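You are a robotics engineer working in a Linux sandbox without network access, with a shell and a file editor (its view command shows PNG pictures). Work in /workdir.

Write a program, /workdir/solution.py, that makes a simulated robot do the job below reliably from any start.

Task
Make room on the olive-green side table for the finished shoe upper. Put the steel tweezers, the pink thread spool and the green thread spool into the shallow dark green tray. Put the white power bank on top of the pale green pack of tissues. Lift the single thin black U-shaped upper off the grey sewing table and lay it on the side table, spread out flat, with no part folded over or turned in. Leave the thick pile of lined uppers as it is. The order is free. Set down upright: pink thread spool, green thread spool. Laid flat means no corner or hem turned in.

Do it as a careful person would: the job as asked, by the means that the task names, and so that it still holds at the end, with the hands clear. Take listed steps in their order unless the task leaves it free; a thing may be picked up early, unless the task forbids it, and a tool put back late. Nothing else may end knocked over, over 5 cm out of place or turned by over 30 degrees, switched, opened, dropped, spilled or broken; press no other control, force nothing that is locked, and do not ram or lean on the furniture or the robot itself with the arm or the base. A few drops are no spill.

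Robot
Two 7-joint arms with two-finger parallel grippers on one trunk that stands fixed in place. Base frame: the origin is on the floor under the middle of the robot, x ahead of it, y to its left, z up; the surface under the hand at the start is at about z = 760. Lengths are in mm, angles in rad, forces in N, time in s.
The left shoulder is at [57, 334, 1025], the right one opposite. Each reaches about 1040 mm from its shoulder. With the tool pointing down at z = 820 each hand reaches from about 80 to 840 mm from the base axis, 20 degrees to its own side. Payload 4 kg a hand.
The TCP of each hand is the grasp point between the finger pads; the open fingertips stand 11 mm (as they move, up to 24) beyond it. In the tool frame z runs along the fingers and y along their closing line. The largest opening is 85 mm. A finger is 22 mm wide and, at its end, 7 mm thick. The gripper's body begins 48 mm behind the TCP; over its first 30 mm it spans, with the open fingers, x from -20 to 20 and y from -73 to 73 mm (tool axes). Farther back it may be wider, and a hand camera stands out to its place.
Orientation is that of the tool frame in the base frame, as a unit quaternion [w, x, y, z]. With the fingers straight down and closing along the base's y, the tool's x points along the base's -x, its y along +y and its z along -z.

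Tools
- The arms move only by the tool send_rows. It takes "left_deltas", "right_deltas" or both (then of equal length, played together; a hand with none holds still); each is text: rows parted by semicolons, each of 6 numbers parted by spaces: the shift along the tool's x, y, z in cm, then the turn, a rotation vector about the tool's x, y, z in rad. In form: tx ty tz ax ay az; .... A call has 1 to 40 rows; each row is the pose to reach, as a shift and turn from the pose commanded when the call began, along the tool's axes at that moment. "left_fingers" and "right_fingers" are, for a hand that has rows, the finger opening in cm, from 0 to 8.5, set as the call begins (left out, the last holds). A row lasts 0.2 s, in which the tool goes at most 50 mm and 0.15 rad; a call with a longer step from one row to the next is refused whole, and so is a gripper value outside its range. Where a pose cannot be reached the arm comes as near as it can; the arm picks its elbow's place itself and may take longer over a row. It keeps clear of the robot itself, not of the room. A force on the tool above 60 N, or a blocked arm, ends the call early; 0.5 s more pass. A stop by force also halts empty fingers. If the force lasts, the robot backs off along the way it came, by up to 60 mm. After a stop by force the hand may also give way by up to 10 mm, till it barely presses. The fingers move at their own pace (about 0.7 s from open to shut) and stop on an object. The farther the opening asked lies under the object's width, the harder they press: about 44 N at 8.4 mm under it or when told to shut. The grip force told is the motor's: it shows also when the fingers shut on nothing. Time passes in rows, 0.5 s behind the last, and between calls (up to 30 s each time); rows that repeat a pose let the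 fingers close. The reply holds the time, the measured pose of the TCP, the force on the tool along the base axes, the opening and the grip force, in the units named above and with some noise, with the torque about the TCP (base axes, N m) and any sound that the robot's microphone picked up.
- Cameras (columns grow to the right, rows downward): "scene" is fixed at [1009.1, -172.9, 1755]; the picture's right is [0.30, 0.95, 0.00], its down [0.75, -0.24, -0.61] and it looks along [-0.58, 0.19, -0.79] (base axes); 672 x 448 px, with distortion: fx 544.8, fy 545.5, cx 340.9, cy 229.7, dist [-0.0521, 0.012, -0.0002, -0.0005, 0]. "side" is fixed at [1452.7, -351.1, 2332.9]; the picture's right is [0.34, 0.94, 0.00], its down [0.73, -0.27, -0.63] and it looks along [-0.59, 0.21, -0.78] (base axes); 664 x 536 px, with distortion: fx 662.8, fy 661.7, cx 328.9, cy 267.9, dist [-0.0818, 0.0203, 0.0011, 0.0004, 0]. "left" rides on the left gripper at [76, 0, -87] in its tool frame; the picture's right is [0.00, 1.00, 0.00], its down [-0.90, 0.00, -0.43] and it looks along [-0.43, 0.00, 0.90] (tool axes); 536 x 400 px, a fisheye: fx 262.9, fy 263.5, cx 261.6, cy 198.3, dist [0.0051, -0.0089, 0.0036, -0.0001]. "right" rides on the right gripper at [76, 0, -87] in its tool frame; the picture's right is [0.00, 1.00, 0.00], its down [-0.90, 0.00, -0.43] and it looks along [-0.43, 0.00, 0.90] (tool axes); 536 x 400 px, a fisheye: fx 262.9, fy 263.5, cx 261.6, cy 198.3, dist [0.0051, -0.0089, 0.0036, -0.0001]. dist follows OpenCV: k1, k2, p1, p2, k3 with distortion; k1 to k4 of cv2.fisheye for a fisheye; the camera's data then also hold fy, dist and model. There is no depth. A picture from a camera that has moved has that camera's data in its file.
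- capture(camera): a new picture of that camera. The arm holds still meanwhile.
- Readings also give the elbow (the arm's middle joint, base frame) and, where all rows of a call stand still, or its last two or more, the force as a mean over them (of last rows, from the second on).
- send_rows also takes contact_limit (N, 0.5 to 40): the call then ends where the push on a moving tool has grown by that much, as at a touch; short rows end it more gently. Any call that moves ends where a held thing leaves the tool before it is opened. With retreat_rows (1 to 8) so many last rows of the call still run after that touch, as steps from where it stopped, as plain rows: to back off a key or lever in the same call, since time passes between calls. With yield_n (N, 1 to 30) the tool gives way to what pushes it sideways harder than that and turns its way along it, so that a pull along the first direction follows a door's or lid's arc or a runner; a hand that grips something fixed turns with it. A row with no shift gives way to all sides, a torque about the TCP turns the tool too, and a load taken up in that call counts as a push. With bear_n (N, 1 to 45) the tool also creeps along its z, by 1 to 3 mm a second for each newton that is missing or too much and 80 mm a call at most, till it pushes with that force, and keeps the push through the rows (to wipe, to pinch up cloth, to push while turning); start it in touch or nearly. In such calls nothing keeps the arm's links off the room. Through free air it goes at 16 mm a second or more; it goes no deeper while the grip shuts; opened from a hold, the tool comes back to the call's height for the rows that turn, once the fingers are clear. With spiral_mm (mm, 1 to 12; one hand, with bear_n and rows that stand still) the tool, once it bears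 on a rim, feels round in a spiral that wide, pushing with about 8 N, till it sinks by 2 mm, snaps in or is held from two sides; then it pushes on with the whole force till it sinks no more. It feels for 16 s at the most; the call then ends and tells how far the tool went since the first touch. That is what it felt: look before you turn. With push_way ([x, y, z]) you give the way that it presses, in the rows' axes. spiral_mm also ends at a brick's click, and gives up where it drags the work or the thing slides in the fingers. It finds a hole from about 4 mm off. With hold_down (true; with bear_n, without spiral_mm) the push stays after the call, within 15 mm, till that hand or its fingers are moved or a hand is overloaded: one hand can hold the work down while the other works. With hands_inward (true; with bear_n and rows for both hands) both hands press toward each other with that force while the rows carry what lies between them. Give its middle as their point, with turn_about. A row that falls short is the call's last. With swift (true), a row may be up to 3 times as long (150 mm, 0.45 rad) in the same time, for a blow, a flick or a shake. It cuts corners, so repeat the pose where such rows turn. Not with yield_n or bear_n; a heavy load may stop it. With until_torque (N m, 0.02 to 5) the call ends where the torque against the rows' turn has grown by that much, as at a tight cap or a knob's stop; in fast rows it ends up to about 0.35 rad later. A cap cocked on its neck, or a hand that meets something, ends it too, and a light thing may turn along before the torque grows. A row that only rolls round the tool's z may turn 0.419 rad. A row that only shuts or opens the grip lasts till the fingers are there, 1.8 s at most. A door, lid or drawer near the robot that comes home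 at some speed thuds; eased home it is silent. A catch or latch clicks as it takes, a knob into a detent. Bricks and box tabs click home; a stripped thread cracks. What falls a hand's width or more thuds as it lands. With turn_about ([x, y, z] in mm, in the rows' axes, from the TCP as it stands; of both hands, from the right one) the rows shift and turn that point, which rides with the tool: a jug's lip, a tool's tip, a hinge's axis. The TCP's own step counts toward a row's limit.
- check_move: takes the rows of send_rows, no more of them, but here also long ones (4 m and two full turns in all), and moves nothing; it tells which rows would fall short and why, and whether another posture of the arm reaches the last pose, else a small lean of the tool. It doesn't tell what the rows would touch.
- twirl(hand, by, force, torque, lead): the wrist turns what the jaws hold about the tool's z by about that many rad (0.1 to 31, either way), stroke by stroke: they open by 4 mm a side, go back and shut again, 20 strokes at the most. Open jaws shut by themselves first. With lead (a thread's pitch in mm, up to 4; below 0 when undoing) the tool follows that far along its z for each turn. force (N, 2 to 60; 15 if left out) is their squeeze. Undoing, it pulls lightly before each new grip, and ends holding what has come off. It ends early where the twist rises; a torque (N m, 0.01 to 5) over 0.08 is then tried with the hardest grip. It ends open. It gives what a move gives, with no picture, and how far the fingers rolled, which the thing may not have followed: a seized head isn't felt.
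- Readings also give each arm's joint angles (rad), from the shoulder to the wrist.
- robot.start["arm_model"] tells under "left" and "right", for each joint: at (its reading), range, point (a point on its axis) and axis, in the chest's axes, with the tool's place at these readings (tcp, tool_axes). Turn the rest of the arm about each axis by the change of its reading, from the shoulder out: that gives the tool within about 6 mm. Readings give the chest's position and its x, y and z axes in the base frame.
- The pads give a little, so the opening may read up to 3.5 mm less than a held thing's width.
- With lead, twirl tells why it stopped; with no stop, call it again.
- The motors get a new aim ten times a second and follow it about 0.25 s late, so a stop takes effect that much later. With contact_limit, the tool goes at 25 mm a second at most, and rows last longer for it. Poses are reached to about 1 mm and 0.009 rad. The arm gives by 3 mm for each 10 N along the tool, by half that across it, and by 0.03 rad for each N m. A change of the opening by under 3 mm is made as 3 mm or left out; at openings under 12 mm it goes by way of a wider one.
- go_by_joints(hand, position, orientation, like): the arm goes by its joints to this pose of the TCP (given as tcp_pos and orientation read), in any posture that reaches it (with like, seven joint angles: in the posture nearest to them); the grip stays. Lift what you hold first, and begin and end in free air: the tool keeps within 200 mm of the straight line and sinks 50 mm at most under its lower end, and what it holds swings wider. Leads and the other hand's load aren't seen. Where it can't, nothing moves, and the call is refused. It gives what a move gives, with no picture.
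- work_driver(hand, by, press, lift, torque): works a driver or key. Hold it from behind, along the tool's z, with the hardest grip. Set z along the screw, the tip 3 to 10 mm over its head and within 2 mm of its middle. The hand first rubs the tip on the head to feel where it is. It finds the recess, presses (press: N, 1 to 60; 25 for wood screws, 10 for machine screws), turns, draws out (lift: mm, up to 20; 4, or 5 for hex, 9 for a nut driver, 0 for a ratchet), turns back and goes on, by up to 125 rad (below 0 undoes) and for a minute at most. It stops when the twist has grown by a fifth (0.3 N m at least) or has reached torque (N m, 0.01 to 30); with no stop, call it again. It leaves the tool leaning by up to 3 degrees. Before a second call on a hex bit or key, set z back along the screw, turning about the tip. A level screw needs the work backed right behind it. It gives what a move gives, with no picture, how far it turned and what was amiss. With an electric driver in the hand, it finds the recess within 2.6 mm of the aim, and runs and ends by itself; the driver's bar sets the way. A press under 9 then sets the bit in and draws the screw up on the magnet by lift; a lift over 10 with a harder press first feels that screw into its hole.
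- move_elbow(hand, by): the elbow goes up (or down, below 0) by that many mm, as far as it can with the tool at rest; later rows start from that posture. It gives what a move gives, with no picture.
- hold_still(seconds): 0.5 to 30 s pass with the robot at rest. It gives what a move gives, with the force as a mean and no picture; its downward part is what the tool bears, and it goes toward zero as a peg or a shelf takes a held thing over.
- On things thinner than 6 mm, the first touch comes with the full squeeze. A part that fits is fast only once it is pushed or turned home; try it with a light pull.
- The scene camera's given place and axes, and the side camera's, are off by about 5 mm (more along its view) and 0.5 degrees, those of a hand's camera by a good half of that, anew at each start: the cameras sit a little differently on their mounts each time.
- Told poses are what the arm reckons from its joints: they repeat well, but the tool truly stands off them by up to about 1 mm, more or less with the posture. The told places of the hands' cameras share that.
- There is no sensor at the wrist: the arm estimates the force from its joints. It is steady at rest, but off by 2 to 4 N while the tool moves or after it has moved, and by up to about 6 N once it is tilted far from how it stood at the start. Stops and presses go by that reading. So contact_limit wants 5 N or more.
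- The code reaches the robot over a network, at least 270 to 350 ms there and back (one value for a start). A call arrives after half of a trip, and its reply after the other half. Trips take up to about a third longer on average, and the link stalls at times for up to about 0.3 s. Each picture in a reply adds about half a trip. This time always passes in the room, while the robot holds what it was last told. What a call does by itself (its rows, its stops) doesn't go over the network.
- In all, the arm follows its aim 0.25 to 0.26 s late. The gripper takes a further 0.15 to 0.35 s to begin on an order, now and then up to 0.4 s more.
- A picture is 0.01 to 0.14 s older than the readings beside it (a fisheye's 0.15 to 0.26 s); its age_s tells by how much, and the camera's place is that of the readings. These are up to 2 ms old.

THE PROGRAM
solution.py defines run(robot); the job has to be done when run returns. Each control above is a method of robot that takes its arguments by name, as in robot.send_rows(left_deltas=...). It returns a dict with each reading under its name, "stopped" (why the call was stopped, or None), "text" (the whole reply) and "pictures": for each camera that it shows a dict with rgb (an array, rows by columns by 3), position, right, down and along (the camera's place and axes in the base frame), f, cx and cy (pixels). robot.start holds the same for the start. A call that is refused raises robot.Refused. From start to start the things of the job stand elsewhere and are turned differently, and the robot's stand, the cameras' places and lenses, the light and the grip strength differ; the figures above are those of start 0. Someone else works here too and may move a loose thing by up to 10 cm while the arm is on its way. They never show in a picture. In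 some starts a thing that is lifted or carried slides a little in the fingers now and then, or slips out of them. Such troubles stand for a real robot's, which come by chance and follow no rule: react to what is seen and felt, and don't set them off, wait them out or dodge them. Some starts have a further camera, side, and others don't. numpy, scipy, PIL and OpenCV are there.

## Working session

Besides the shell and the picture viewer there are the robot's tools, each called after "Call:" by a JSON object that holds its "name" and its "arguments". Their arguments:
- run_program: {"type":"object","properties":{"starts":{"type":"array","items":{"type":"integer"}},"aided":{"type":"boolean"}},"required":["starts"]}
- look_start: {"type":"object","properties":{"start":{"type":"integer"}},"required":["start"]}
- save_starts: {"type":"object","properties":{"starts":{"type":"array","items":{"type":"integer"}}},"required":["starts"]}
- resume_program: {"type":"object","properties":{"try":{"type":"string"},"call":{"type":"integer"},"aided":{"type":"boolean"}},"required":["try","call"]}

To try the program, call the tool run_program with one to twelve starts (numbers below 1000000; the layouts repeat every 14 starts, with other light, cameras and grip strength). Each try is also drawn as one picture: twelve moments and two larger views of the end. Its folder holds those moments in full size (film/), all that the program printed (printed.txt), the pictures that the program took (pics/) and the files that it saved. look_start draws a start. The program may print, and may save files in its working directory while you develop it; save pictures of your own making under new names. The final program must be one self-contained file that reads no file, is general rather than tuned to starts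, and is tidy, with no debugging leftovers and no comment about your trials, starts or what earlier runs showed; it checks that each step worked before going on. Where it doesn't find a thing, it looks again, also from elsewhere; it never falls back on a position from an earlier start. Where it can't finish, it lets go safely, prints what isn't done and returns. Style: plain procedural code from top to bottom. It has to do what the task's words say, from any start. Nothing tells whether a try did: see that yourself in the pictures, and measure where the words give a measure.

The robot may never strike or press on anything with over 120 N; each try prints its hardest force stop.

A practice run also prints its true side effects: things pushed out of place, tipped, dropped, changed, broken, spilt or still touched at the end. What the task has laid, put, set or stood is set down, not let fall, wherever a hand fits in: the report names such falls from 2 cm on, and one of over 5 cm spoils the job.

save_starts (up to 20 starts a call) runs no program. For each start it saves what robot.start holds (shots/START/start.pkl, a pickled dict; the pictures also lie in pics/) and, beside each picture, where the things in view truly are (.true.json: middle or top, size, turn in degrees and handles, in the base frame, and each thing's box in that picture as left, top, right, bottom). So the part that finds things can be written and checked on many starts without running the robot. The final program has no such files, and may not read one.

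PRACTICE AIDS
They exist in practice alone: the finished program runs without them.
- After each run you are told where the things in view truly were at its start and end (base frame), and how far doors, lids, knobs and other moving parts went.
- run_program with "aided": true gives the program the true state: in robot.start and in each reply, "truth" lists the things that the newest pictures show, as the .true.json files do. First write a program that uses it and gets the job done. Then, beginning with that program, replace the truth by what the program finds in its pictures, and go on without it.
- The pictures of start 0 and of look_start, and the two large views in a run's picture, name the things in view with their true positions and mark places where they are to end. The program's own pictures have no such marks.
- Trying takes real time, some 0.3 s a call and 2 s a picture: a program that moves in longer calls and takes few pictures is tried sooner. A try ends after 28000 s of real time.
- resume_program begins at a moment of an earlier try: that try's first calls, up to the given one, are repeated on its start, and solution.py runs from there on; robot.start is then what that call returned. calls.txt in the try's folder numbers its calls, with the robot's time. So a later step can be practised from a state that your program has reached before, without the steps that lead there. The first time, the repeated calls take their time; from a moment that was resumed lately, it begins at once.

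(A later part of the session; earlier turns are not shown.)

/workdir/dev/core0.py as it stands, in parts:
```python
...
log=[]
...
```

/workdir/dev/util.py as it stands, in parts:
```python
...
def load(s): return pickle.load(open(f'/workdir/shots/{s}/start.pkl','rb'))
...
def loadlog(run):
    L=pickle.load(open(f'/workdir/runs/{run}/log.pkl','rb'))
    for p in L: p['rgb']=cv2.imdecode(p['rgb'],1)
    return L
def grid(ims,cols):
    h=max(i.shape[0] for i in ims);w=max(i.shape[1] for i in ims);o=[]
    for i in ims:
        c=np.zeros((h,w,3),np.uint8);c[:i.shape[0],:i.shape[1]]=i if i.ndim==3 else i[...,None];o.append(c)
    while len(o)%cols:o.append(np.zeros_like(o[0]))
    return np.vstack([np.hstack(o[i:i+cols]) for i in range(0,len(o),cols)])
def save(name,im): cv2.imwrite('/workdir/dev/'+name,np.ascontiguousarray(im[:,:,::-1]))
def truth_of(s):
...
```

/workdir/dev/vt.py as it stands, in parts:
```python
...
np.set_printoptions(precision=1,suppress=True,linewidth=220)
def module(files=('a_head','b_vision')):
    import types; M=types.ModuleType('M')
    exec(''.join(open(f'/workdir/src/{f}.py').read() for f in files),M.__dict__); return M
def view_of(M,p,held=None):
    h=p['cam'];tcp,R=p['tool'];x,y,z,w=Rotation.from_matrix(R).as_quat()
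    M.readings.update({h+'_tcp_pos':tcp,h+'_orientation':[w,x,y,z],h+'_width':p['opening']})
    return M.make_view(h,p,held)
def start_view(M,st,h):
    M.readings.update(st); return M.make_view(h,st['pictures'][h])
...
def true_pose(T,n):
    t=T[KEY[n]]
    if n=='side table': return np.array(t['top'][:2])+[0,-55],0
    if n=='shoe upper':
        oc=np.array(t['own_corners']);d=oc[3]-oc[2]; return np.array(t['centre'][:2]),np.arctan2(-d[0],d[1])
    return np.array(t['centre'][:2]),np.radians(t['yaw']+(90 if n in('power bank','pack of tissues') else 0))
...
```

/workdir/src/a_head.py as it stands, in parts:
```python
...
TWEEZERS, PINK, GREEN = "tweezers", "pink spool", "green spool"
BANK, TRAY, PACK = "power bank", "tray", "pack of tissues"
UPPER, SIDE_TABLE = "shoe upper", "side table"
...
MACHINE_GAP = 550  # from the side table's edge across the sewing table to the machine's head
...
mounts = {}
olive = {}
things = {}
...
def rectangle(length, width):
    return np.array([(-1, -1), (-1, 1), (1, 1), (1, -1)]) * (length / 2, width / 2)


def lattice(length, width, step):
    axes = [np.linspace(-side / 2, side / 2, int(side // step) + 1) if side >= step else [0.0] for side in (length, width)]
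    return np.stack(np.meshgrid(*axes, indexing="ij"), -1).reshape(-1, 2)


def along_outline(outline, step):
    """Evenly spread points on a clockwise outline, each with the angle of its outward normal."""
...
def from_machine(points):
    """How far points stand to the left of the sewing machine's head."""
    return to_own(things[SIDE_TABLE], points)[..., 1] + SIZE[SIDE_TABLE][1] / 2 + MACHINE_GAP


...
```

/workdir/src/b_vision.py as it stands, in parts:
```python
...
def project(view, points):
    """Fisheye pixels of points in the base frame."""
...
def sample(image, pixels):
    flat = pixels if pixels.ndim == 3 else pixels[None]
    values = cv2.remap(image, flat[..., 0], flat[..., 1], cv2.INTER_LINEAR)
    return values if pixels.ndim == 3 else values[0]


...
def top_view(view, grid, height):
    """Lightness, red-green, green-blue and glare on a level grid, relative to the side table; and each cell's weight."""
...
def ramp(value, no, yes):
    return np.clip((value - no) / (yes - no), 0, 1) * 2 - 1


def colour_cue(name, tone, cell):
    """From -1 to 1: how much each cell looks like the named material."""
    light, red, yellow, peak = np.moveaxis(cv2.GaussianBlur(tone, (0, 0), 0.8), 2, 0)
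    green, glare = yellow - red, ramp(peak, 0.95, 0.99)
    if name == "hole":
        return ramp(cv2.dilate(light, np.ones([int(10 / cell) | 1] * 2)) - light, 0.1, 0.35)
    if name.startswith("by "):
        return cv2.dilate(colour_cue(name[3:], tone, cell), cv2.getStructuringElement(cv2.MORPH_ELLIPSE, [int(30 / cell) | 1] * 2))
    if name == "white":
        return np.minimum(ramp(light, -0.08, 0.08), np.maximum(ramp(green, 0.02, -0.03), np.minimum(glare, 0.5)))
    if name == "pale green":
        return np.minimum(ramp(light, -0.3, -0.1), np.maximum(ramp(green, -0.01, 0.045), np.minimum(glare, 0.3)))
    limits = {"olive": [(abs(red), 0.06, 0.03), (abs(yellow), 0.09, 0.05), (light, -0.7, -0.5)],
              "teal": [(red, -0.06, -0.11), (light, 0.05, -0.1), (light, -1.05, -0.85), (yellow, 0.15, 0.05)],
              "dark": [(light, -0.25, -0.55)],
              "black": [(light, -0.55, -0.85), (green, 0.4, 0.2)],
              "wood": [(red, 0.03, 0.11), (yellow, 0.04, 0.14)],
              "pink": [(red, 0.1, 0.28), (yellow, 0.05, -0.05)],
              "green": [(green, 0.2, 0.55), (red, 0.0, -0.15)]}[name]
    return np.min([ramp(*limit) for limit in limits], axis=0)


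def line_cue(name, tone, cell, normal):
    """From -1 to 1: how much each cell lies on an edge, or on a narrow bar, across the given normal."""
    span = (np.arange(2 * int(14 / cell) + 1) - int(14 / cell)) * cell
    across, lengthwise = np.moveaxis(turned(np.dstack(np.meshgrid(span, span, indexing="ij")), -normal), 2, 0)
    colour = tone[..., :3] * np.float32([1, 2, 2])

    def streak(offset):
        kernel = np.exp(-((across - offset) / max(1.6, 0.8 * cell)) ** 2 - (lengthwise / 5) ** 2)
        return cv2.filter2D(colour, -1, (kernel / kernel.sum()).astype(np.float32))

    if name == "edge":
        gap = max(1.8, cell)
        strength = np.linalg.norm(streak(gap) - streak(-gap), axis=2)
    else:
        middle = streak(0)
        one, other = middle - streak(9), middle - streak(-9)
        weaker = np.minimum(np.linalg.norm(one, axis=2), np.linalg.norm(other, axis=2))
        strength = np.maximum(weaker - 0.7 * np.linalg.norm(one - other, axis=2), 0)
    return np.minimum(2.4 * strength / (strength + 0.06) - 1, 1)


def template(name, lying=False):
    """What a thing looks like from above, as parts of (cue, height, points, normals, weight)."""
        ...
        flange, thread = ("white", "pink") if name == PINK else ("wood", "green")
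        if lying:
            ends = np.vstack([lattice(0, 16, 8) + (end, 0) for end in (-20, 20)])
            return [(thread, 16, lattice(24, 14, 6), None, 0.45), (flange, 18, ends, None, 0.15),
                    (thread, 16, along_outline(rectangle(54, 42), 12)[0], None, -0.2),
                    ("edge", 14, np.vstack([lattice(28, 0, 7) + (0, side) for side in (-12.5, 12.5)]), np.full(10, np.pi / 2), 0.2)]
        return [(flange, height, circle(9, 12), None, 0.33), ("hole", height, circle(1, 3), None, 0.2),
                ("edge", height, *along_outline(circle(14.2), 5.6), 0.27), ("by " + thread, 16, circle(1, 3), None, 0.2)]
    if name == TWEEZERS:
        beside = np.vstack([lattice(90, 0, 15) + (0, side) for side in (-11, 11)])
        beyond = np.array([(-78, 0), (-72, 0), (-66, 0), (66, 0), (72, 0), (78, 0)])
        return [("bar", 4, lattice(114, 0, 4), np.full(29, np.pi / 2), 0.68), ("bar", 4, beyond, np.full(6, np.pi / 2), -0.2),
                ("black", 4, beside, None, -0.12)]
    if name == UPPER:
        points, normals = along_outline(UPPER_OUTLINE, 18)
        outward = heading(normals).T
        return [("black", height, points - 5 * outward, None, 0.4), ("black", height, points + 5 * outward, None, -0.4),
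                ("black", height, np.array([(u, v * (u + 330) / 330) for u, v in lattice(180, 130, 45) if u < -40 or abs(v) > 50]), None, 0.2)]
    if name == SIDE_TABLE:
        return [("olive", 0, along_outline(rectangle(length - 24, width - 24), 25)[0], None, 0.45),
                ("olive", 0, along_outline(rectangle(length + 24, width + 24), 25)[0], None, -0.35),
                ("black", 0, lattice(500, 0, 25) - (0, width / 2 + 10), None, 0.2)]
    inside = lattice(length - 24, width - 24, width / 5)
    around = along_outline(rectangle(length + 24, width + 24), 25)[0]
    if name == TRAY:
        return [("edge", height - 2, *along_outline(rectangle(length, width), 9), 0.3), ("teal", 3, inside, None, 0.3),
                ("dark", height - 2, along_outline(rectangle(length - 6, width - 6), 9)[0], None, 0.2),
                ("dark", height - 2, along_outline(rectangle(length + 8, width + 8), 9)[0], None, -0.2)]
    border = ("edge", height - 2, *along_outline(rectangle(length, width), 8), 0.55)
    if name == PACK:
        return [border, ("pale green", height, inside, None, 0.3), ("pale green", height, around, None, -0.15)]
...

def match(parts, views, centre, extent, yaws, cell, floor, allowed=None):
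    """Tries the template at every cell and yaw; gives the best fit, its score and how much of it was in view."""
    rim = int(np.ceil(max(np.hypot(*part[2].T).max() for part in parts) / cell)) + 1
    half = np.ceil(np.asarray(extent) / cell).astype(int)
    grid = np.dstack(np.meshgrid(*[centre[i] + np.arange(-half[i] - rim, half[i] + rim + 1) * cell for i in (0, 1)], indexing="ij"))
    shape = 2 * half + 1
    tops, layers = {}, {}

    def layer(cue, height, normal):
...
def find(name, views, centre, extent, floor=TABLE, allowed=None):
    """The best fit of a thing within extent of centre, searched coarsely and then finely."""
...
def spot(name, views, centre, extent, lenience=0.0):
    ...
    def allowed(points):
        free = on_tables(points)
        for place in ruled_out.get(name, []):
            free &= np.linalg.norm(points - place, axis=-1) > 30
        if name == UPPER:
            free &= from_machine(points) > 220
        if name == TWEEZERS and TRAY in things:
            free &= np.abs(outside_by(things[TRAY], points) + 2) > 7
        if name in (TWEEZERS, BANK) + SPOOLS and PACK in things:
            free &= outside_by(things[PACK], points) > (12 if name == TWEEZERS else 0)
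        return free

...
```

```bash
cd /workdir && cut -c1-230 runs/008_start0/out.txt | head -90
```

```text
   7.4 look#0 left [430 370 1090 0.00 0.00]
   7.4 look#1 right [430 -240 1090 0.00 0.00]
  10.7 look#2 left [600 370 1090 0.00 0.20]
  10.7 look#3 right [600 -200 1090 -0.00 0.20]
  10.7 spot tray -> <tray 312,-280 yaw 90 s0.93 v1.00>
  10.7 spot pack of tissues -> <pack o 369,-448 yaw 1 s0.83 v0.98>
  10.7 spot shoe upper -> <shoe u 573,-116 yaw 19 s0.93 v1.00>
  10.7 spot tweezers -> <tweeze 342,86 yaw 94 s0.69 v1.00>
  10.7 spot pink spool -> <pink s 372,250 yaw 0 s0.97 v1.00>
  10.7 spot green spool -> <green  472,151 yaw 0 s0.99 v1.00>
  10.7 spot power bank -> <power  278,141 yaw 4 s0.92 v0.81>
  10.7 search  (tray pack of tissues shoe upper tweezers pink spool green spool power bank) -> None
  34.6 look#4 left [342 87 890 -1.51 -0.00]
  34.6 spot tweezers -> None
  34.6 lose tweezers -> None
  34.6 approach  tweezers -> None
  39.2 look#5 left [430 370 1090 0.00 -0.00]
  39.2 look#6 right [430 -240 1090 0.00 -0.00]
  42.5 look#7 left [600 370 1090 -0.00 0.20]
  42.5 look#8 right [600 -200 1090 0.00 0.20]
  42.5 spot tweezers -> <tweeze 281,-4 yaw 180 s0.83 v1.00>
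  42.5 search  (tweezers) -> None
  57.1 look#9 right [372 251 890 0.04 0.00]
  57.1 spot pink spool -> <pink s 372,250 yaw 0 s0.98 v1.00>
  57.1 spot green spool -> <green  469,152 yaw 0 s1.00 v1.00>
  57.1 spot power bank -> None
  57.1 approach  pink spool -> (62.3 right [372 250 797 0.04 0.00] final_places)
  62.8 lower  right 787.9 796.9 -> False | z 797.2 w 60.5 F [0.6, -0.7, 0.1]
  64.7 set_fingers  right 0 -> 27.3 | z 797.7 w 27.3 F [0.7, -0.5, 0.4]
  66.8 take  right pink spool [372 250 797 0.04 0.00] -> True | z 854.6 w 27.3 F [-0.5, -1.3, -0.8]
  70.9 !! send right err 51 [329 -246 855 0.05 0.00] w 0.0 stopped in row 17 (right hand): the held thing left the tool; the commanded pose is now the measured one | 
  70.9 carry  right pink spool final_places -> None | z 854.3 w 0.0 F [-1.3, -0.3, -0.5]
  72.1 set_fingers  right 43 -> 42.7 | z 854.3 w 42.7 F [-0.9, 0.1, -1.8]
  75.7 set_fingers  right 85 -> 85.0 | z 890.4 w 85.0 F [0.8, -1.0, -0.8]
  75.7 look#10 right [335 -195 890 0.05 -0.00]
  75.7 spot tray -> <tray 313,-279 yaw 90 s0.98 v0.89>
  75.7 spot pink spool -> <pink s 345,-131 yaw 85 LYING s1.00 v1.00>
  80.6 look#11 right [469 152 890 0.09 0.00]
  80.6 spot green spool -> <green  471,151 yaw 0 s1.00 v1.00>
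  80.6 spot power bank -> None
  80.6 approach  green spool -> (61.0 right [471 151 797 0.34 0.00] final_places)
  86.4 lower  right 787.9 796.9 -> False | z 796.8 w 59.8 F [0.9, -1.5, 0.1]
  88.2 set_fingers  right 0 -> 27.3 | z 796.9 w 27.3 F [0.7, -1.7, 0.2]
  90.3 take  right green spool [471 151 797 0.34 0.00] -> True | z 855.5 w 27.3 F [0.4, -0.4, -1.2]
  95.0 look#12 right [330 -313 855 0.08 0.00]
  95.0 spot tray -> <tray 314,-280 yaw 91 s0.93 v0.67>
  97.6 carry  right green spool final_places -> [331 -314 799 0.07 0.00] | z 854.2 w 27.3 F [-1.0, -0.2, -0.5]
 101.8 lower  right 798.9 788.9 -> True | z 800.7 w 27.3 F [-0.2, 0.4, 0.9]
 103.5 set_fingers  right 43 -> 42.7 | z 800.7 w 42.7 F [-0.1, 0.5, 0.1]
 107.6 set_fingers  right 85 -> 85.0 | z 890.2 w 85.0 F [-0.7, -0.3, -1.0]
 107.6 look#13 right [332 -314 890 0.07 -0.00]
 107.6 spot tray -> <tray 312,-279 yaw 89 s0.83 v0.95>
 107.6 spot green spool -> <green  330,-314 yaw 0 s1.00 v1.00>
 112.7 look#14 right [278 142 889 0.06 0.00]
 112.7 spot power bank -> <power  273,141 yaw 2 s0.93 v1.00>
 112.7 spot tweezers -> None
 112.7 approach  power bank -> (57.3 right [273 141 782 0.04 0.00] final_places)
 119.2 lower  right 773.0 782.0 -> False | z 781.8 w 85.0 F [-0.4, -0.7, -0.6]
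 121.3 set_fingers  right 0 -> 61.9 | z 782.1 w 61.9 F [-0.6, -0.8, -0.9]
 123.4 take  right power bank [273 141 782 0.04 0.00] -> True | z 840.2 w 61.9 F [0.2, -1.2, -3.2]
 129.8 look#15 right [369 -448 840 0.01 -0.00]
 129.8 spot pack of tissues -> None
 132.3 look#16 right [369 -448 890 0.01 -0.00]
 132.3 spot pack of tissues -> None
 134.8 look#17 right [369 -448 890 0.01 -0.00]
 134.8 spot pack of tissues -> None
 137.3 look#18 right [369 -448 930 0.01 -0.00]
 137.3 spot pack of tissues -> <pack o 369,-450 yaw 1 s0.54 v0.39>
 140.4 carry  right power bank final_places -> [369 -450 806 0.01 0.00] | z 839.5 w 61.9 F [-0.4, -0.2, -1.9]
 143.6 lower  right 806.0 774.0 -> True | z 807.3 w 61.9 F [-1.2, -0.3, 0.9]
 145.9 set_fingers  right 78 -> 78.4 | z 807.4 w 78.4 F [-0.3, -0.9, -1.2]
 149.9 set_fingers  right 85 -> 85.0 | z 889.6 w 85.0 F [-1.1, 0.8, -1.7]
 149.9 look#19 right [370 -449 890 0.01 0.01]
 149.9 spot pack of tissues -> <pack o 370,-449 yaw 1 s0.60 v0.97>
 149.9 spot power bank -> None
 153.6 look#20 left [430 370 1090 -0.00 0.00]
 153.6 look#21 right [430 -240 1090 -0.00 -0.00]
 156.9 look#22 left [600 370 1090 -0.00 0.20]
 156.9 look#23 right [600 -200 1089 -0.00 0.20]
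 156.9 spot power bank -> <power  712,-70 yaw 96 s0.68 v1.00>
 156.9 search  (power bank) -> None
 166.8 look#24 right [345 -131 890 0.09 0.00]
 166.8 spot pink spool -> <pink s 344,-133 yaw 83 LYING s1.00 v1.00>
 166.8 spot tweezers -> None
 166.8 spot green spool -> <green  329,-317 yaw 0 s1.00 v1.00>
 166.8 approach  pink spool -> (62.4 right [344 -133 797 0.35 0.00] final_places)
 173.1 lower  right 787.9 796.9 -> False | z 796.1 w 60.5 F [-0.3, -0.9, -1.0]
 175.3 set_fingers  right 0 -> 49.3 | z 796.6 w 49.3 F [-0.5, -0.6, -1.2]
 177.0 set_fingers  right 60 -> 60.5 | z 796.6 w 60.5 F [-0.6, -0.8, -1.3]
 180.9 set_fingers  right 85 -> 85.0 | z 890.5 w 85.0 F [-0.4, -1.1, -1.7]
```

```bash
cd /workdir/dev && cat > lv.py <<'E'
import sys;sys.path.insert(0,'/workdir/dev')
import util as U,cv2,glob,os,numpy as np
def runname(r): return os.path.basename(sorted(glob.glob(f'/workdir/runs/{r}*'))[0])
if __name__=='__main__':
    ims=[]
    for a in sys.argv[2:]:
        if ':' in a: r,a=a.split(':');L=U.loadlog(runname(r))
        im=L[int(a)]['rgb'].copy();cv2.putText(im,f'{r}:{a}',(4,14),0,0.5,(255,0,0),1);ims.append(im)
    U.save('m.png',U.grid(ims,int(sys.argv[1])))
E
python lv.py 3 008:4 15 18 19 24 12; tail -22 ../runs/008_start0/out.txt | cut -c1-200
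```

```text
 515.0 lose tweezers -> None
 515.0 approach  tweezers -> None
 519.6 look#87 left [430 370 1090 0.00 -0.00]
 519.6 look#88 right [430 -240 1090 0.00 -0.00]
 523.6 look#89 left [600 370 1090 0.00 0.20]
 523.6 look#90 right [600 -200 1090 -0.00 0.20]
 523.6 spot tweezers -> <tweeze 251,-9 yaw 3 s0.60 v0.54>
 523.6 search  (tweezers) -> None
 537.3 look#91 left [250 -8 890 0.05 0.00]
 537.3 spot tweezers -> None
 537.3 lose tweezers -> None
 537.3 approach  tweezers -> None
 541.1 look#92 left [469 -152 960 0.33 0.30]
 541.1 spot shoe upper -> <shoe u 576,-116 yaw 20 s0.96 v1.00>
 548.0 lower  left 785.0 777.0 -> True | z 786.4 w 40.2 F [-1.2, -0.7, 1.3]
 556.6 !! send left err 6 [529 -43 1050 0.34 0.00] w 0.0 None | time: 556.6 left_tcp_pos: [530.4, -41.6, 1043.8] left_orientation: [-0.003, 0.986, 0.169, -0.001] left_contact_force: [-0.9, -0.6, -1.5]
 573.1 lower  left 786.0 780.0 -> True | z 784.0 w 0.0 F [-1.2, -0.4, 0.7]
 575.3 set_fingers  left 45 -> 44.8 | z 783.5 w 44.8 F [-0.5, -0.2, -0.1]
 579.5 set_fingers  left 85 -> 84.7 | z 890.0 w 84.7 F [-0.5, 0.3, 0.2]
 581.6 look#93 left [443 381 1010 -0.00 0.00]
 581.6 spot shoe upper -> None
 584.6 end cpu 136 <side t 483,351 yaw 0 s0.77 v0.97> <tray 312,-279 yaw 89 s0.83 v0.95> <pack o 370,-449 yaw 1 s0.60 v0.97> <shoe u 576,-116 yaw 20 s0.96 v1.00> <pink s 346,-134 yaw 85 LYING s1.00 v1
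```

View /workdir/dev/m.png

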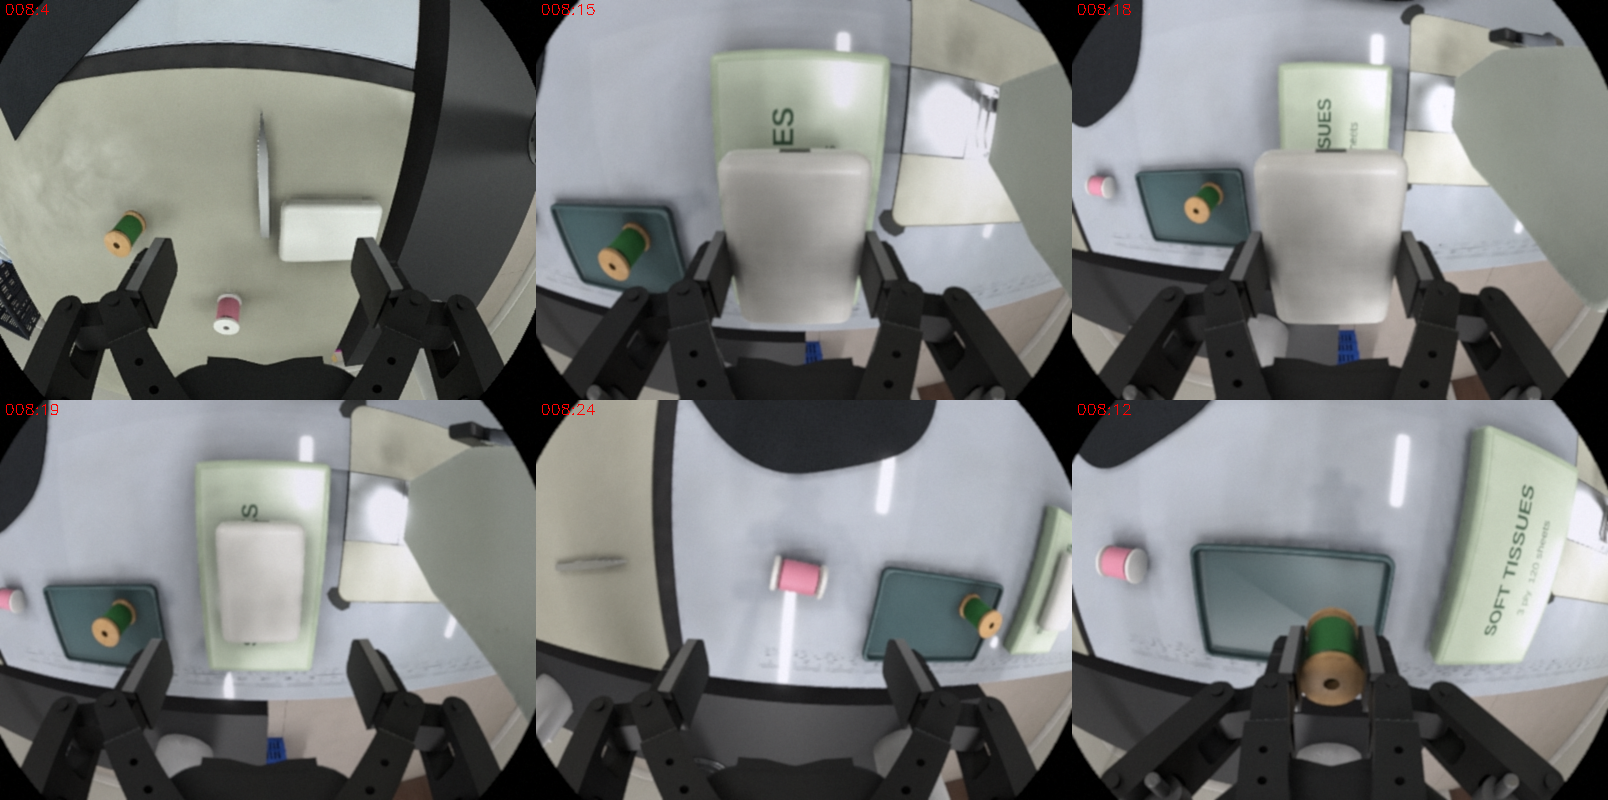

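```bash
cd /workdir/dev && cat > pv.py <<'E'
from vt import *
from lv import runname
ALL=('a_head','b_vision')
def restore(M,p):
    M.mounts.clear();M.mounts.update(p['mounts']);M.olive.update(p['olive']);M.things.clear();M.things.update({k:dict(v) for k,v in p['things'].items()})
    q=dict(p,cam=p['hand'],tool=(p['tcp'],p['axes']));return view_of(M,q,p['held'])
def parts(M,name,v,xy,floor=760.,ext=15):
    f=M.find(name,[v],xy,ext,floor);o=[]
    for part in M.template(name,f['lying']):
        g=M.match([part[:4]+(1.0,)],[v],f['xy'],(0,0),[f['yaw']],1.2,floor);o.append('%s%+.2f: %.2f/%.2f'%(part[0],part[4],g['score']*max(g['seen'],0.6)/max(g['seen'],1e-3),g['seen']))
    return '%s (%.0f,%.0f) yaw %.0f s%.2f v%.2f | '%(name[:6],*f['xy'],np.degrees(f['yaw']),f['score'],f['seen'])+'  '.join(o)
if __name__=='__main__':
    M=module(ALL);L=U.loadlog(runname('008'))
    for k,n,xy,fl in [(4,'tweezers',(340,95),760),(14,'tweezers',(340,95),760),(9,'tweezers',(340,95),760),(15,'pack of tissues',(370,-450),760),(16,'pack of tissues',(370,-450),760),(18,'pack of tissues',(370,-450),760),(19,'pack of tissues',(370,-450),760),(19,'power bank',(371,-450),784),(21,'power bank',(371,-450),784),(14,'power bank',(274,141),760)]:
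        v=restore(M,L[k]);print(k,parts(M,n,v,np.array(xy,float),fl))
    np.set_printoptions(precision=2)
    for k,xy,z in [(19,(371,-450),804),(19,(445,-480),784),(19,(440,-350),760),(14,(274,141),780),(14,(380,180),760),(15,(445,-420),784),(15,(440,-350),760),(21,(371,-450),804),(21,(440,-350),760),(21,(450,100),760)]:
        v=restore(M,L[k]);g=np.array(xy,float)+M.lattice(8,8,4).reshape(3,3,2);print(k,xy,M.top_view(v,g,z)[0].mean((0,1)))
    print(np.exp(M.olive['right'])-8)
E
python pv.py; grep -n "send_rows" ../runs/008_start0/calls.txt | tail -16 | cut -c1-150
```

```text
4 tweeze (340,80) yaw 95 s0.67 v1.00 | bar+0.68: 0.57/1.00  bar-0.20: -1.00/1.00  black-0.12: -0.94/1.00
14 tweeze (339,86) yaw 96 s0.66 v1.00 | bar+0.68: 0.52/1.00  bar-0.20: -1.00/1.00  black-0.12: -1.00/1.00
9 tweeze (341,95) yaw 96 s0.76 v1.00 | bar+0.68: 0.68/1.00  bar-0.20: -1.00/1.00  black-0.12: -0.91/1.00
15 pack o (370,-451) yaw 180 s0.45 v0.35 | edge+0.55: 0.93/0.35  pale green+0.30: 0.33/0.25  pale green-0.15: -0.86/0.56
16 pack o (370,-449) yaw 180 s0.42 v0.34 | edge+0.55: 0.94/0.37  pale green+0.30: 0.07/0.25  pale green-0.15: -1.00/0.41
18 pack o (370,-451) yaw 1 s0.54 v0.39 | edge+0.55: 0.91/0.39  pale green+0.30: 0.68/0.38  pale green-0.15: -0.88/0.41
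19 pack o (370,-449) yaw 1 s0.60 v0.97 | edge+0.55: 0.84/1.00  pale green+0.30: 0.03/1.00  pale green-0.15: -1.00/0.81
19 power  (372,-449) yaw 1 s0.72 v1.00 | edge+0.55: 0.63/1.00  white+0.45: 0.88/1.00
21 power  (370,-448) yaw 1 s0.76 v1.00 | edge+0.55: 0.57/1.00  white+0.45: 1.00/1.00
14 power  (273,141) yaw 2 s0.93 v1.00 | edge+0.55: 0.90/1.00  white+0.45: 1.00/1.00
19 (371, -450) [ 0.12 -0.01 -0.06  0.74]
19 (445, -480) [ 0.35 -0.02 -0.11  0.95]
19 (440, -350) [ 0.09 -0.05 -0.13  0.74]
14 (274, 141) [ 0.39 -0.02 -0.08  0.97]
14 (380, 180) [ 0.04 -0.01 -0.    0.7 ]
15 (445, -420) [-0.01 -0.07  0.02  0.67]
15 (440, -350) [ 0.08 -0.05 -0.13  0.73]
21 (371, -450) [ 0.29 -0.01 -0.07  0.88]
21 (440, -350) [ 0.17 -0.05 -0.13  0.81]
21 (450, 100) [-0.09 -0.01  0.01  0.61]
[172. 168. 155.]
227:227 537.3 s send_rows
229:229 541.1 s send_rows
231:231 544.6 s send_rows
232:232 548.0 s send_rows
233:233 549.6 s send_rows
234:234 552.2 s send_rows
235:235 556.6 s send_rows
236:236 561.8 s send_rows
237:237 567.8 s send_rows
238:238 570.4 s send_rows
239:239 573.1 s send_rows
240:240 575.3 s send_rows
241:241 577.8 s send_rows
242:242 579.5 s send_rows
243:243 581.6 s send_rows
245:245 584.6 s send_rows
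```

```bash
cd /workdir && cat dev/e1.py; cut -c1-250 runs/002_start0/printed.txt | head -14; ls runs/008_start0 runs/008_start0/film; grep -n "def still" -A8 dev/lib0.py
```

```text
def run(robot):
    note(robot.start)
    print(robot.start['truth'])
    show('start',robot.start)
    u=thing(robot.start,'shoe upper')[0]
    c=np.array(u['centre'][:2])
    t0=time.time()
    r=move(robot,{'left':[(450,350,1000,0)],'right':[(400,-350,1050,0)]}); show('park',r); print(r['text'], time.time()-t0)
    k=robot.check_move(left_deltas=rows_text('left',[np.array([500,-400,800,-0.8,0,0])])); print(k)
    r=note(robot.capture(camera='left')); print(r['text'])
    g=c+[-110,-10]
    r=move(robot,{'left':[(g[0],g[1],900,0)]},fingers=40); show('over',r,['left'])
    r=note(robot.capture(camera='left'))
    r=move(robot,{'left':[(g[0],g[1],800,0)]}); show('over',r,['left'])
    r=move(robot,{'left':[(g[0],g[1],765,0)]},step=4,contact_limit=6); show('touch',r,['left']); print(r['text'])
    r=still(robot,['left'],5,bear_n=8); show('bear',r,['left']);print(r['text'])
    r=still(robot,['left'],8,fingers=0,bear_n=8); show('pinch',r,['left']);print(r['text'])
    r=note(robot.capture(camera='left'))
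    r=note(robot.capture(camera='scene')); print(thing(r,'shoe upper'))
    for z in (830,920,1100):
        r=move(robot,{'left':[(g[0],g[1],z,0)]},step=15); show('lift',r,['left'])
        r=note(robot.capture(camera='scene')); print(thing(r,'shoe upper'))
    r=note(robot.capture(camera='left'))
    r=note(robot.capture(camera='right'))
    r=note(robot.capture(camera='side'))
[{'name': 'tweezers', 'centre': [340.0, 95.0, 764.0], 'size': [120.0, 9.0, 8.0], 'yaw': -85.0, 'tilt': 0, 'foot_top_z': [760.0, 767.0]}, {'name': 'bobbin tray', 'centre': [310.0, -280.0, 765.0], 'size': [150.0, 100.0, 11.0], 'yaw': -90.0, 'tilt': 0, 
start t 0.0 stop None ['scene', 'right', 'left', 'side']
    left [ 528.    293.2  1000.1    -3.14    0.      0.  ] F [0.0, 0.0, 0.0] w 85.0 0.0 q [-0.597, 0.764, -1.312, 1.449, 0.737, 1.482, 2.438]
    right [ 452.8   -80.6  1025.1     3.14    0.      0.  ] F [0.0, 0.0, 0.0] w 85.0 0.1 q [0.25, 0.438, -0.485, 1.419, 0.206, 1.333, 2.398]
park t 5.8 stop None []
    left [ 4.4980e+02  3.4980e+02  1.0001e+03  1.0000e-02  0.0000e+00 -0.0000e+00] F [-0.4, 0.0, -0.8] w 85.0 0.1 q [-0.51, 0.298, -0.59, 1.717, 0.175, 1.18, -0.133]
    right [ 399.3 -350.2 1049.8    0.     0.     0. ] F [-0.9, -0.4, -1.1] w 85.0 0.0 q [0.033, 0.086, 0.106, 1.758, -0.012, 1.299, 0.077]
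time: 5.8
left_tcp_pos: [449.8, 349.8, 1000.1]
left_orientation: [0.002, 1.0, 0.003, 0.0]
left_contact_force: [-0.4, 0.0, -0.8]
left_ft_torque: [0.23, -0.08, -0.08]
left_width: 85.0
left_finger_force: 0.1
runs/008_start0:
calls.txt
film
film.png
log.pkl
out.txt
pics
printed.txt
solution.py

runs/008_start0/film:
00_0s.png
01_39s.png
02_72s.png
03_102s.png
04_130s.png
05_164s.png
06_194s.png
07_250s.png
08_312s.png
09_395s.png
10_496s.png
11_585s.png
49:def still(robot,hands,n=1,fingers=None,**kw):
50-    args={h+"_deltas":"; ".join(["0 0 0 0 0 0"]*n) for h in hands}
51-    if fingers is not None: args.update({h+"_fingers":fingers/10 for h in hands})
52-    return note(robot.send_rows(**args,**kw))
53-np.set_printoptions(suppress=True,linewidth=200)
54-def show(tag,r,hands=HANDS):
55-    print(tag,'t',r.get('time'),'stop',r.get('stopped'),list(r.get('pictures',{})))
56-    for h in hands: print('   ',h,np.round(state(h),2),'F',now[h+'_contact_force'],'w',now[h+'_width'],now[h+'_finger_force'],'q',now[h+'_joint angles'])
57-def thing(r,name):
```

```bash
cd /workdir && grep -E "^(touch|bear|pinch|lift)" -A1 runs/002_start0/printed.txt | cut -c1-170; grep -iE "bore|bear|push" runs/002_start0/printed.txt | cut -c1-400 | head -5; sed -n 229,236p runs/008_start0/calls.txt; head -3 runs/008_start0/calls.txt
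```

```text
touch t 15.9 stop stopped in row 7 (left hand): the force on the tool changed by as much as was asked; the commanded pose now lies on the row's line, as far along as the 
    left [ 463.3 -126.4  786.2   -0.     0.     0. ] F [-0.9, -0.3, 1.4] w 40.2 0.5 q [0.627, 1.021, -0.482, 1.166, 0.471, 1.061, -1.134]
--
bear t 17.8 stop None []
    left [ 463.9 -126.3  785.5    0.     0.    -0. ] F [-0.5, 0.2, 7.6] w 40.2 0.8 q [0.623, 1.019, -0.482, 1.173, 0.469, 1.051, -1.138]
--
pinch t 25.0 stop None []
    left [ 464.1 -126.7  787.4    0.     0.    -0. ] F [-1.2, 0.5, 8.0] w 4.5 13.8 q [0.625, 1.016, -0.48, 1.173, 0.469, 1.052, -1.136]
--
lift t 27.6 stop None []
    left [ 4.634e+02 -1.250e+02  8.248e+02 -0.000e+00 -1.000e-02  0.000e+00] F [-0.6, 0.3, -0.5] w 4.5 13.3 q [0.62, 0.97, -0.492, 1.14, 0.44, 1.134, -1.11]
--
lift t 31.2 stop None []
    left [ 4.638e+02 -1.254e+02  9.182e+02  1.000e-02 -0.000e+00  1.000e-02] F [-0.1, 0.0, -0.3] w 4.5 13.7 q [0.637, 0.874, -0.497, 1.007, 0.387, 1.349, -1.072]
--
lift t 35.2 stop None []
    left [ 463.6 -125.1 1100.    -0.     0.    -0. ] F [0.3, 0.1, -0.5] w 4.5 13.7 q [0.747, 0.853, -0.487, 0.419, 0.382, 1.902, -0.948]
bear t 17.8 stop None []
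229 541.1 s send_rows
230 541.5 s capture
231 544.6 s send_rows
232 548.0 s send_rows
233 549.6 s send_rows
234 552.2 s send_rows
235 556.6 s send_rows
236 561.8 s send_rows
1 5.2 s send_rows
2 7.4 s send_rows
3 7.8 s capture
```

```bash
cd /workdir && python - <<'E'
p='src/b_vision.py';s=open(p).read()
old=s[s.index("    else:\n        middle = streak(0)"):s.index("    return np.minimum(2.4")]
s=s.replace(old,'''    else:
        middle, gap = streak(0), 7 if name == "bar" else 10
        one, other = middle - streak(gap), middle - streak(-gap)
        strength = np.minimum(np.linalg.norm(one, axis=2), np.linalg.norm(other, axis=2))
        if name == "bar":
            strength = np.minimum(strength, np.sqrt(np.maximum((one * other).sum(2), 0)))
        else:
            strength = np.maximum(strength - 0.7 * np.linalg.norm(one - other, axis=2), 0)
''')
s=s.replace("on an edge, or on a narrow bar, across","on an edge, a narrow bar, or a lone bar on plain ground, across")
old=s[s.index("        beside = np.vstack([lattice(90"):s.index("    if name == UPPER:\n        points")]
s=s.replace(old,'''        beyond = np.array([(-77, 0), (-71, 0), (-65, 0), (65, 0), (71, 0), (77, 0)])
        return [("bar", 4, lattice(116, 0, 4), np.full(30, np.pi / 2), 0.5), ("bar", 4, beyond, np.full(6, np.pi / 2), -0.2),
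                ("lone bar", 4, lattice(100, 0, 10), np.full(11, np.pi / 2), 0.18), ("black", 4, lattice(90, 22, 11), None, -0.12)]
''')
old=s[s.index("    inside = lattice(length - 24"):s.index("def match(")]
s=s.replace(old,'''
    def ring(offset, step):
        return along_outline(rectangle(length + 2 * offset, width + 2 * offset), step)

    inside = lattice(length - 24, width - 24, width / 5)
    if name == TRAY:
        return [("edge", height - 2, *ring(0, 9), 0.3), ("teal", 3, inside, None, 0.3),
                ("dark", height - 2, ring(-3, 9)[0], None, 0.2), ("dark", height - 2, ring(4, 9)[0], None, -0.2)]
    colour = "pale green" if name == PACK else "white"
    return [("edge", height - 2, *ring(0, 8), 0.45), (colour, height, ring(-9, 12)[0] if name == PACK else inside, None, 0.35),
            (colour, height, ring(10, 12)[0], None, -0.2)]


''')
s=s.replace('''        return np.minimum(ramp(light, -0.08, 0.08), np.maximum(ramp(green, 0.02, -0.03), np.minimum(glare, 0.5)))
''','''        neutral = np.minimum(ramp(green, 0.02, -0.03), ramp(red + yellow, -0.17, -0.12))
        return np.minimum(ramp(light, -0.12, 0.04), np.maximum(neutral, np.minimum(glare, 0.5)))
''')
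s=s.replace('''        if name == TWEEZERS and TRAY in things:
''','''        if name == TWEEZERS:
            free &= np.abs(from_machine(points) - MACHINE_GAP + 10) > 14
        if name == TWEEZERS and TRAY in things:
''')
open(p,'w').write(s)
E
cd dev && cat > t3.py <<'E'
from vt import *
M=module();np.set_printoptions(precision=2)
R={'bank':[],'grey':[],'pack':[]}
for s in range(60):
    st=U.load(s);T=U.truth_of(s)
    for h in M.HANDS:
        v=start_view(M,st,h)
        pts=np.c_[M.lattice(300,160,10)+(490,210),np.full(31*17,760.)];px=M.project(v,pts);ok=M.sample(v['clear'],px)>0.9
        if ok.sum()<30: continue
        M.olive[h]=np.log(np.median(M.sample(v['rgb'],px)[ok],0)+8).astype(np.float32)
        up=true_pose(T,'shoe upper')[0]
        for k,xy,z in (('bank',true_pose(T,'power bank')[0],780),('grey',up+(-60,-160),760),('pack',true_pose(T,'pack of tissues')[0],784)):
            t,w=M.top_view(v,xy+M.lattice(30,30,6).reshape(6,6,2),z)
            if (w>0).all(): m=np.median(t.reshape(-1,4),0);R[k].append([m[0],m[1]+m[2],m[2]-m[1],m[3]])
for k,a in R.items():
    a=np.array(a);a=a[a[:,3]<0.95] if len(a) else a
    if len(a): print(k,len(a),'light,R-B,green,peak pct0/5/50/95/100\n',np.percentile(a,[0,5,50,95,100],axis=0).T)
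E
python t3.py; python pv.py | head -10
```

```text
bank 77 light,R-B,green,peak pct0/5/50/95/100
 [[ 0.12  0.21  0.29  0.36  0.39]
 [-0.1  -0.08 -0.07 -0.06 -0.06]
 [-0.09 -0.07 -0.06 -0.05 -0.04]
 [ 0.61  0.66  0.84  0.93  0.95]]
grey 60 light,R-B,green,peak pct0/5/50/95/100
 [[-0.03  0.02  0.13  0.22  0.23]
 [-0.2  -0.19 -0.18 -0.17 -0.16]
 [-0.11 -0.1  -0.09 -0.08 -0.07]
 [ 0.56  0.58  0.73  0.86  0.93]]
pack 43 light,R-B,green,peak pct0/5/50/95/100
 [[-0.    0.08  0.19  0.35  0.53]
 [-0.1  -0.08 -0.06 -0.05 -0.04]
 [ 0.02  0.03  0.08  0.11  0.11]
 [ 0.56  0.66  0.81  0.93  0.94]]
4 tweeze (340,90) yaw 96 s0.83 v1.00 | bar+0.50: 0.89/1.00  bar-0.20: -1.00/1.00  lone bar+0.18: 0.55/1.00  black-0.12: -0.90/1.00
14 tweeze (339,90) yaw 95 s0.81 v1.00 | bar+0.50: 0.83/1.00  bar-0.20: -0.98/1.00  lone bar+0.18: 0.53/1.00  black-0.12: -1.00/1.00
9 tweeze (340,98) yaw 97 s0.76 v1.00 | bar+0.50: 0.66/1.00  bar-0.20: -0.97/1.00  lone bar+0.18: 0.77/1.00  black-0.12: -0.94/1.00
15 pack o (369,-448) yaw -2 s0.47 v0.37 | edge+0.45: 0.84/0.35  pale green+0.35: 0.54/0.31  pale green-0.20: -0.98/0.50
16 pack o (369,-449) yaw -2 s0.44 v0.37 | edge+0.45: 0.89/0.38  pale green+0.35: 0.33/0.36  pale green-0.20: -1.00/0.39
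18 pack o (371,-449) yaw -1 s0.54 v0.40 | edge+0.45: 0.88/0.41  pale green+0.35: 0.65/0.38  pale green-0.20: -1.00/0.41
19 pack o (370,-449) yaw 1 s0.80 v0.96 | edge+0.45: 0.84/1.00  pale green+0.35: 0.70/1.00  pale green-0.20: -1.00/0.78
19 power  (372,-449) yaw 1 s0.79 v1.00 | edge+0.45: 0.63/1.00  white+0.35: 0.96/1.00  white-0.20: -0.93/1.00
21 power  (370,-446) yaw 1 s0.77 v1.00 | edge+0.45: 0.57/1.00  white+0.35: 1.00/1.00  white-0.20: -0.85/1.00
14 power  (273,141) yaw 2 s0.86 v1.00 | edge+0.45: 0.90/1.00  white+0.35: 1.00/1.00  white-0.20: -0.59/1.00
```

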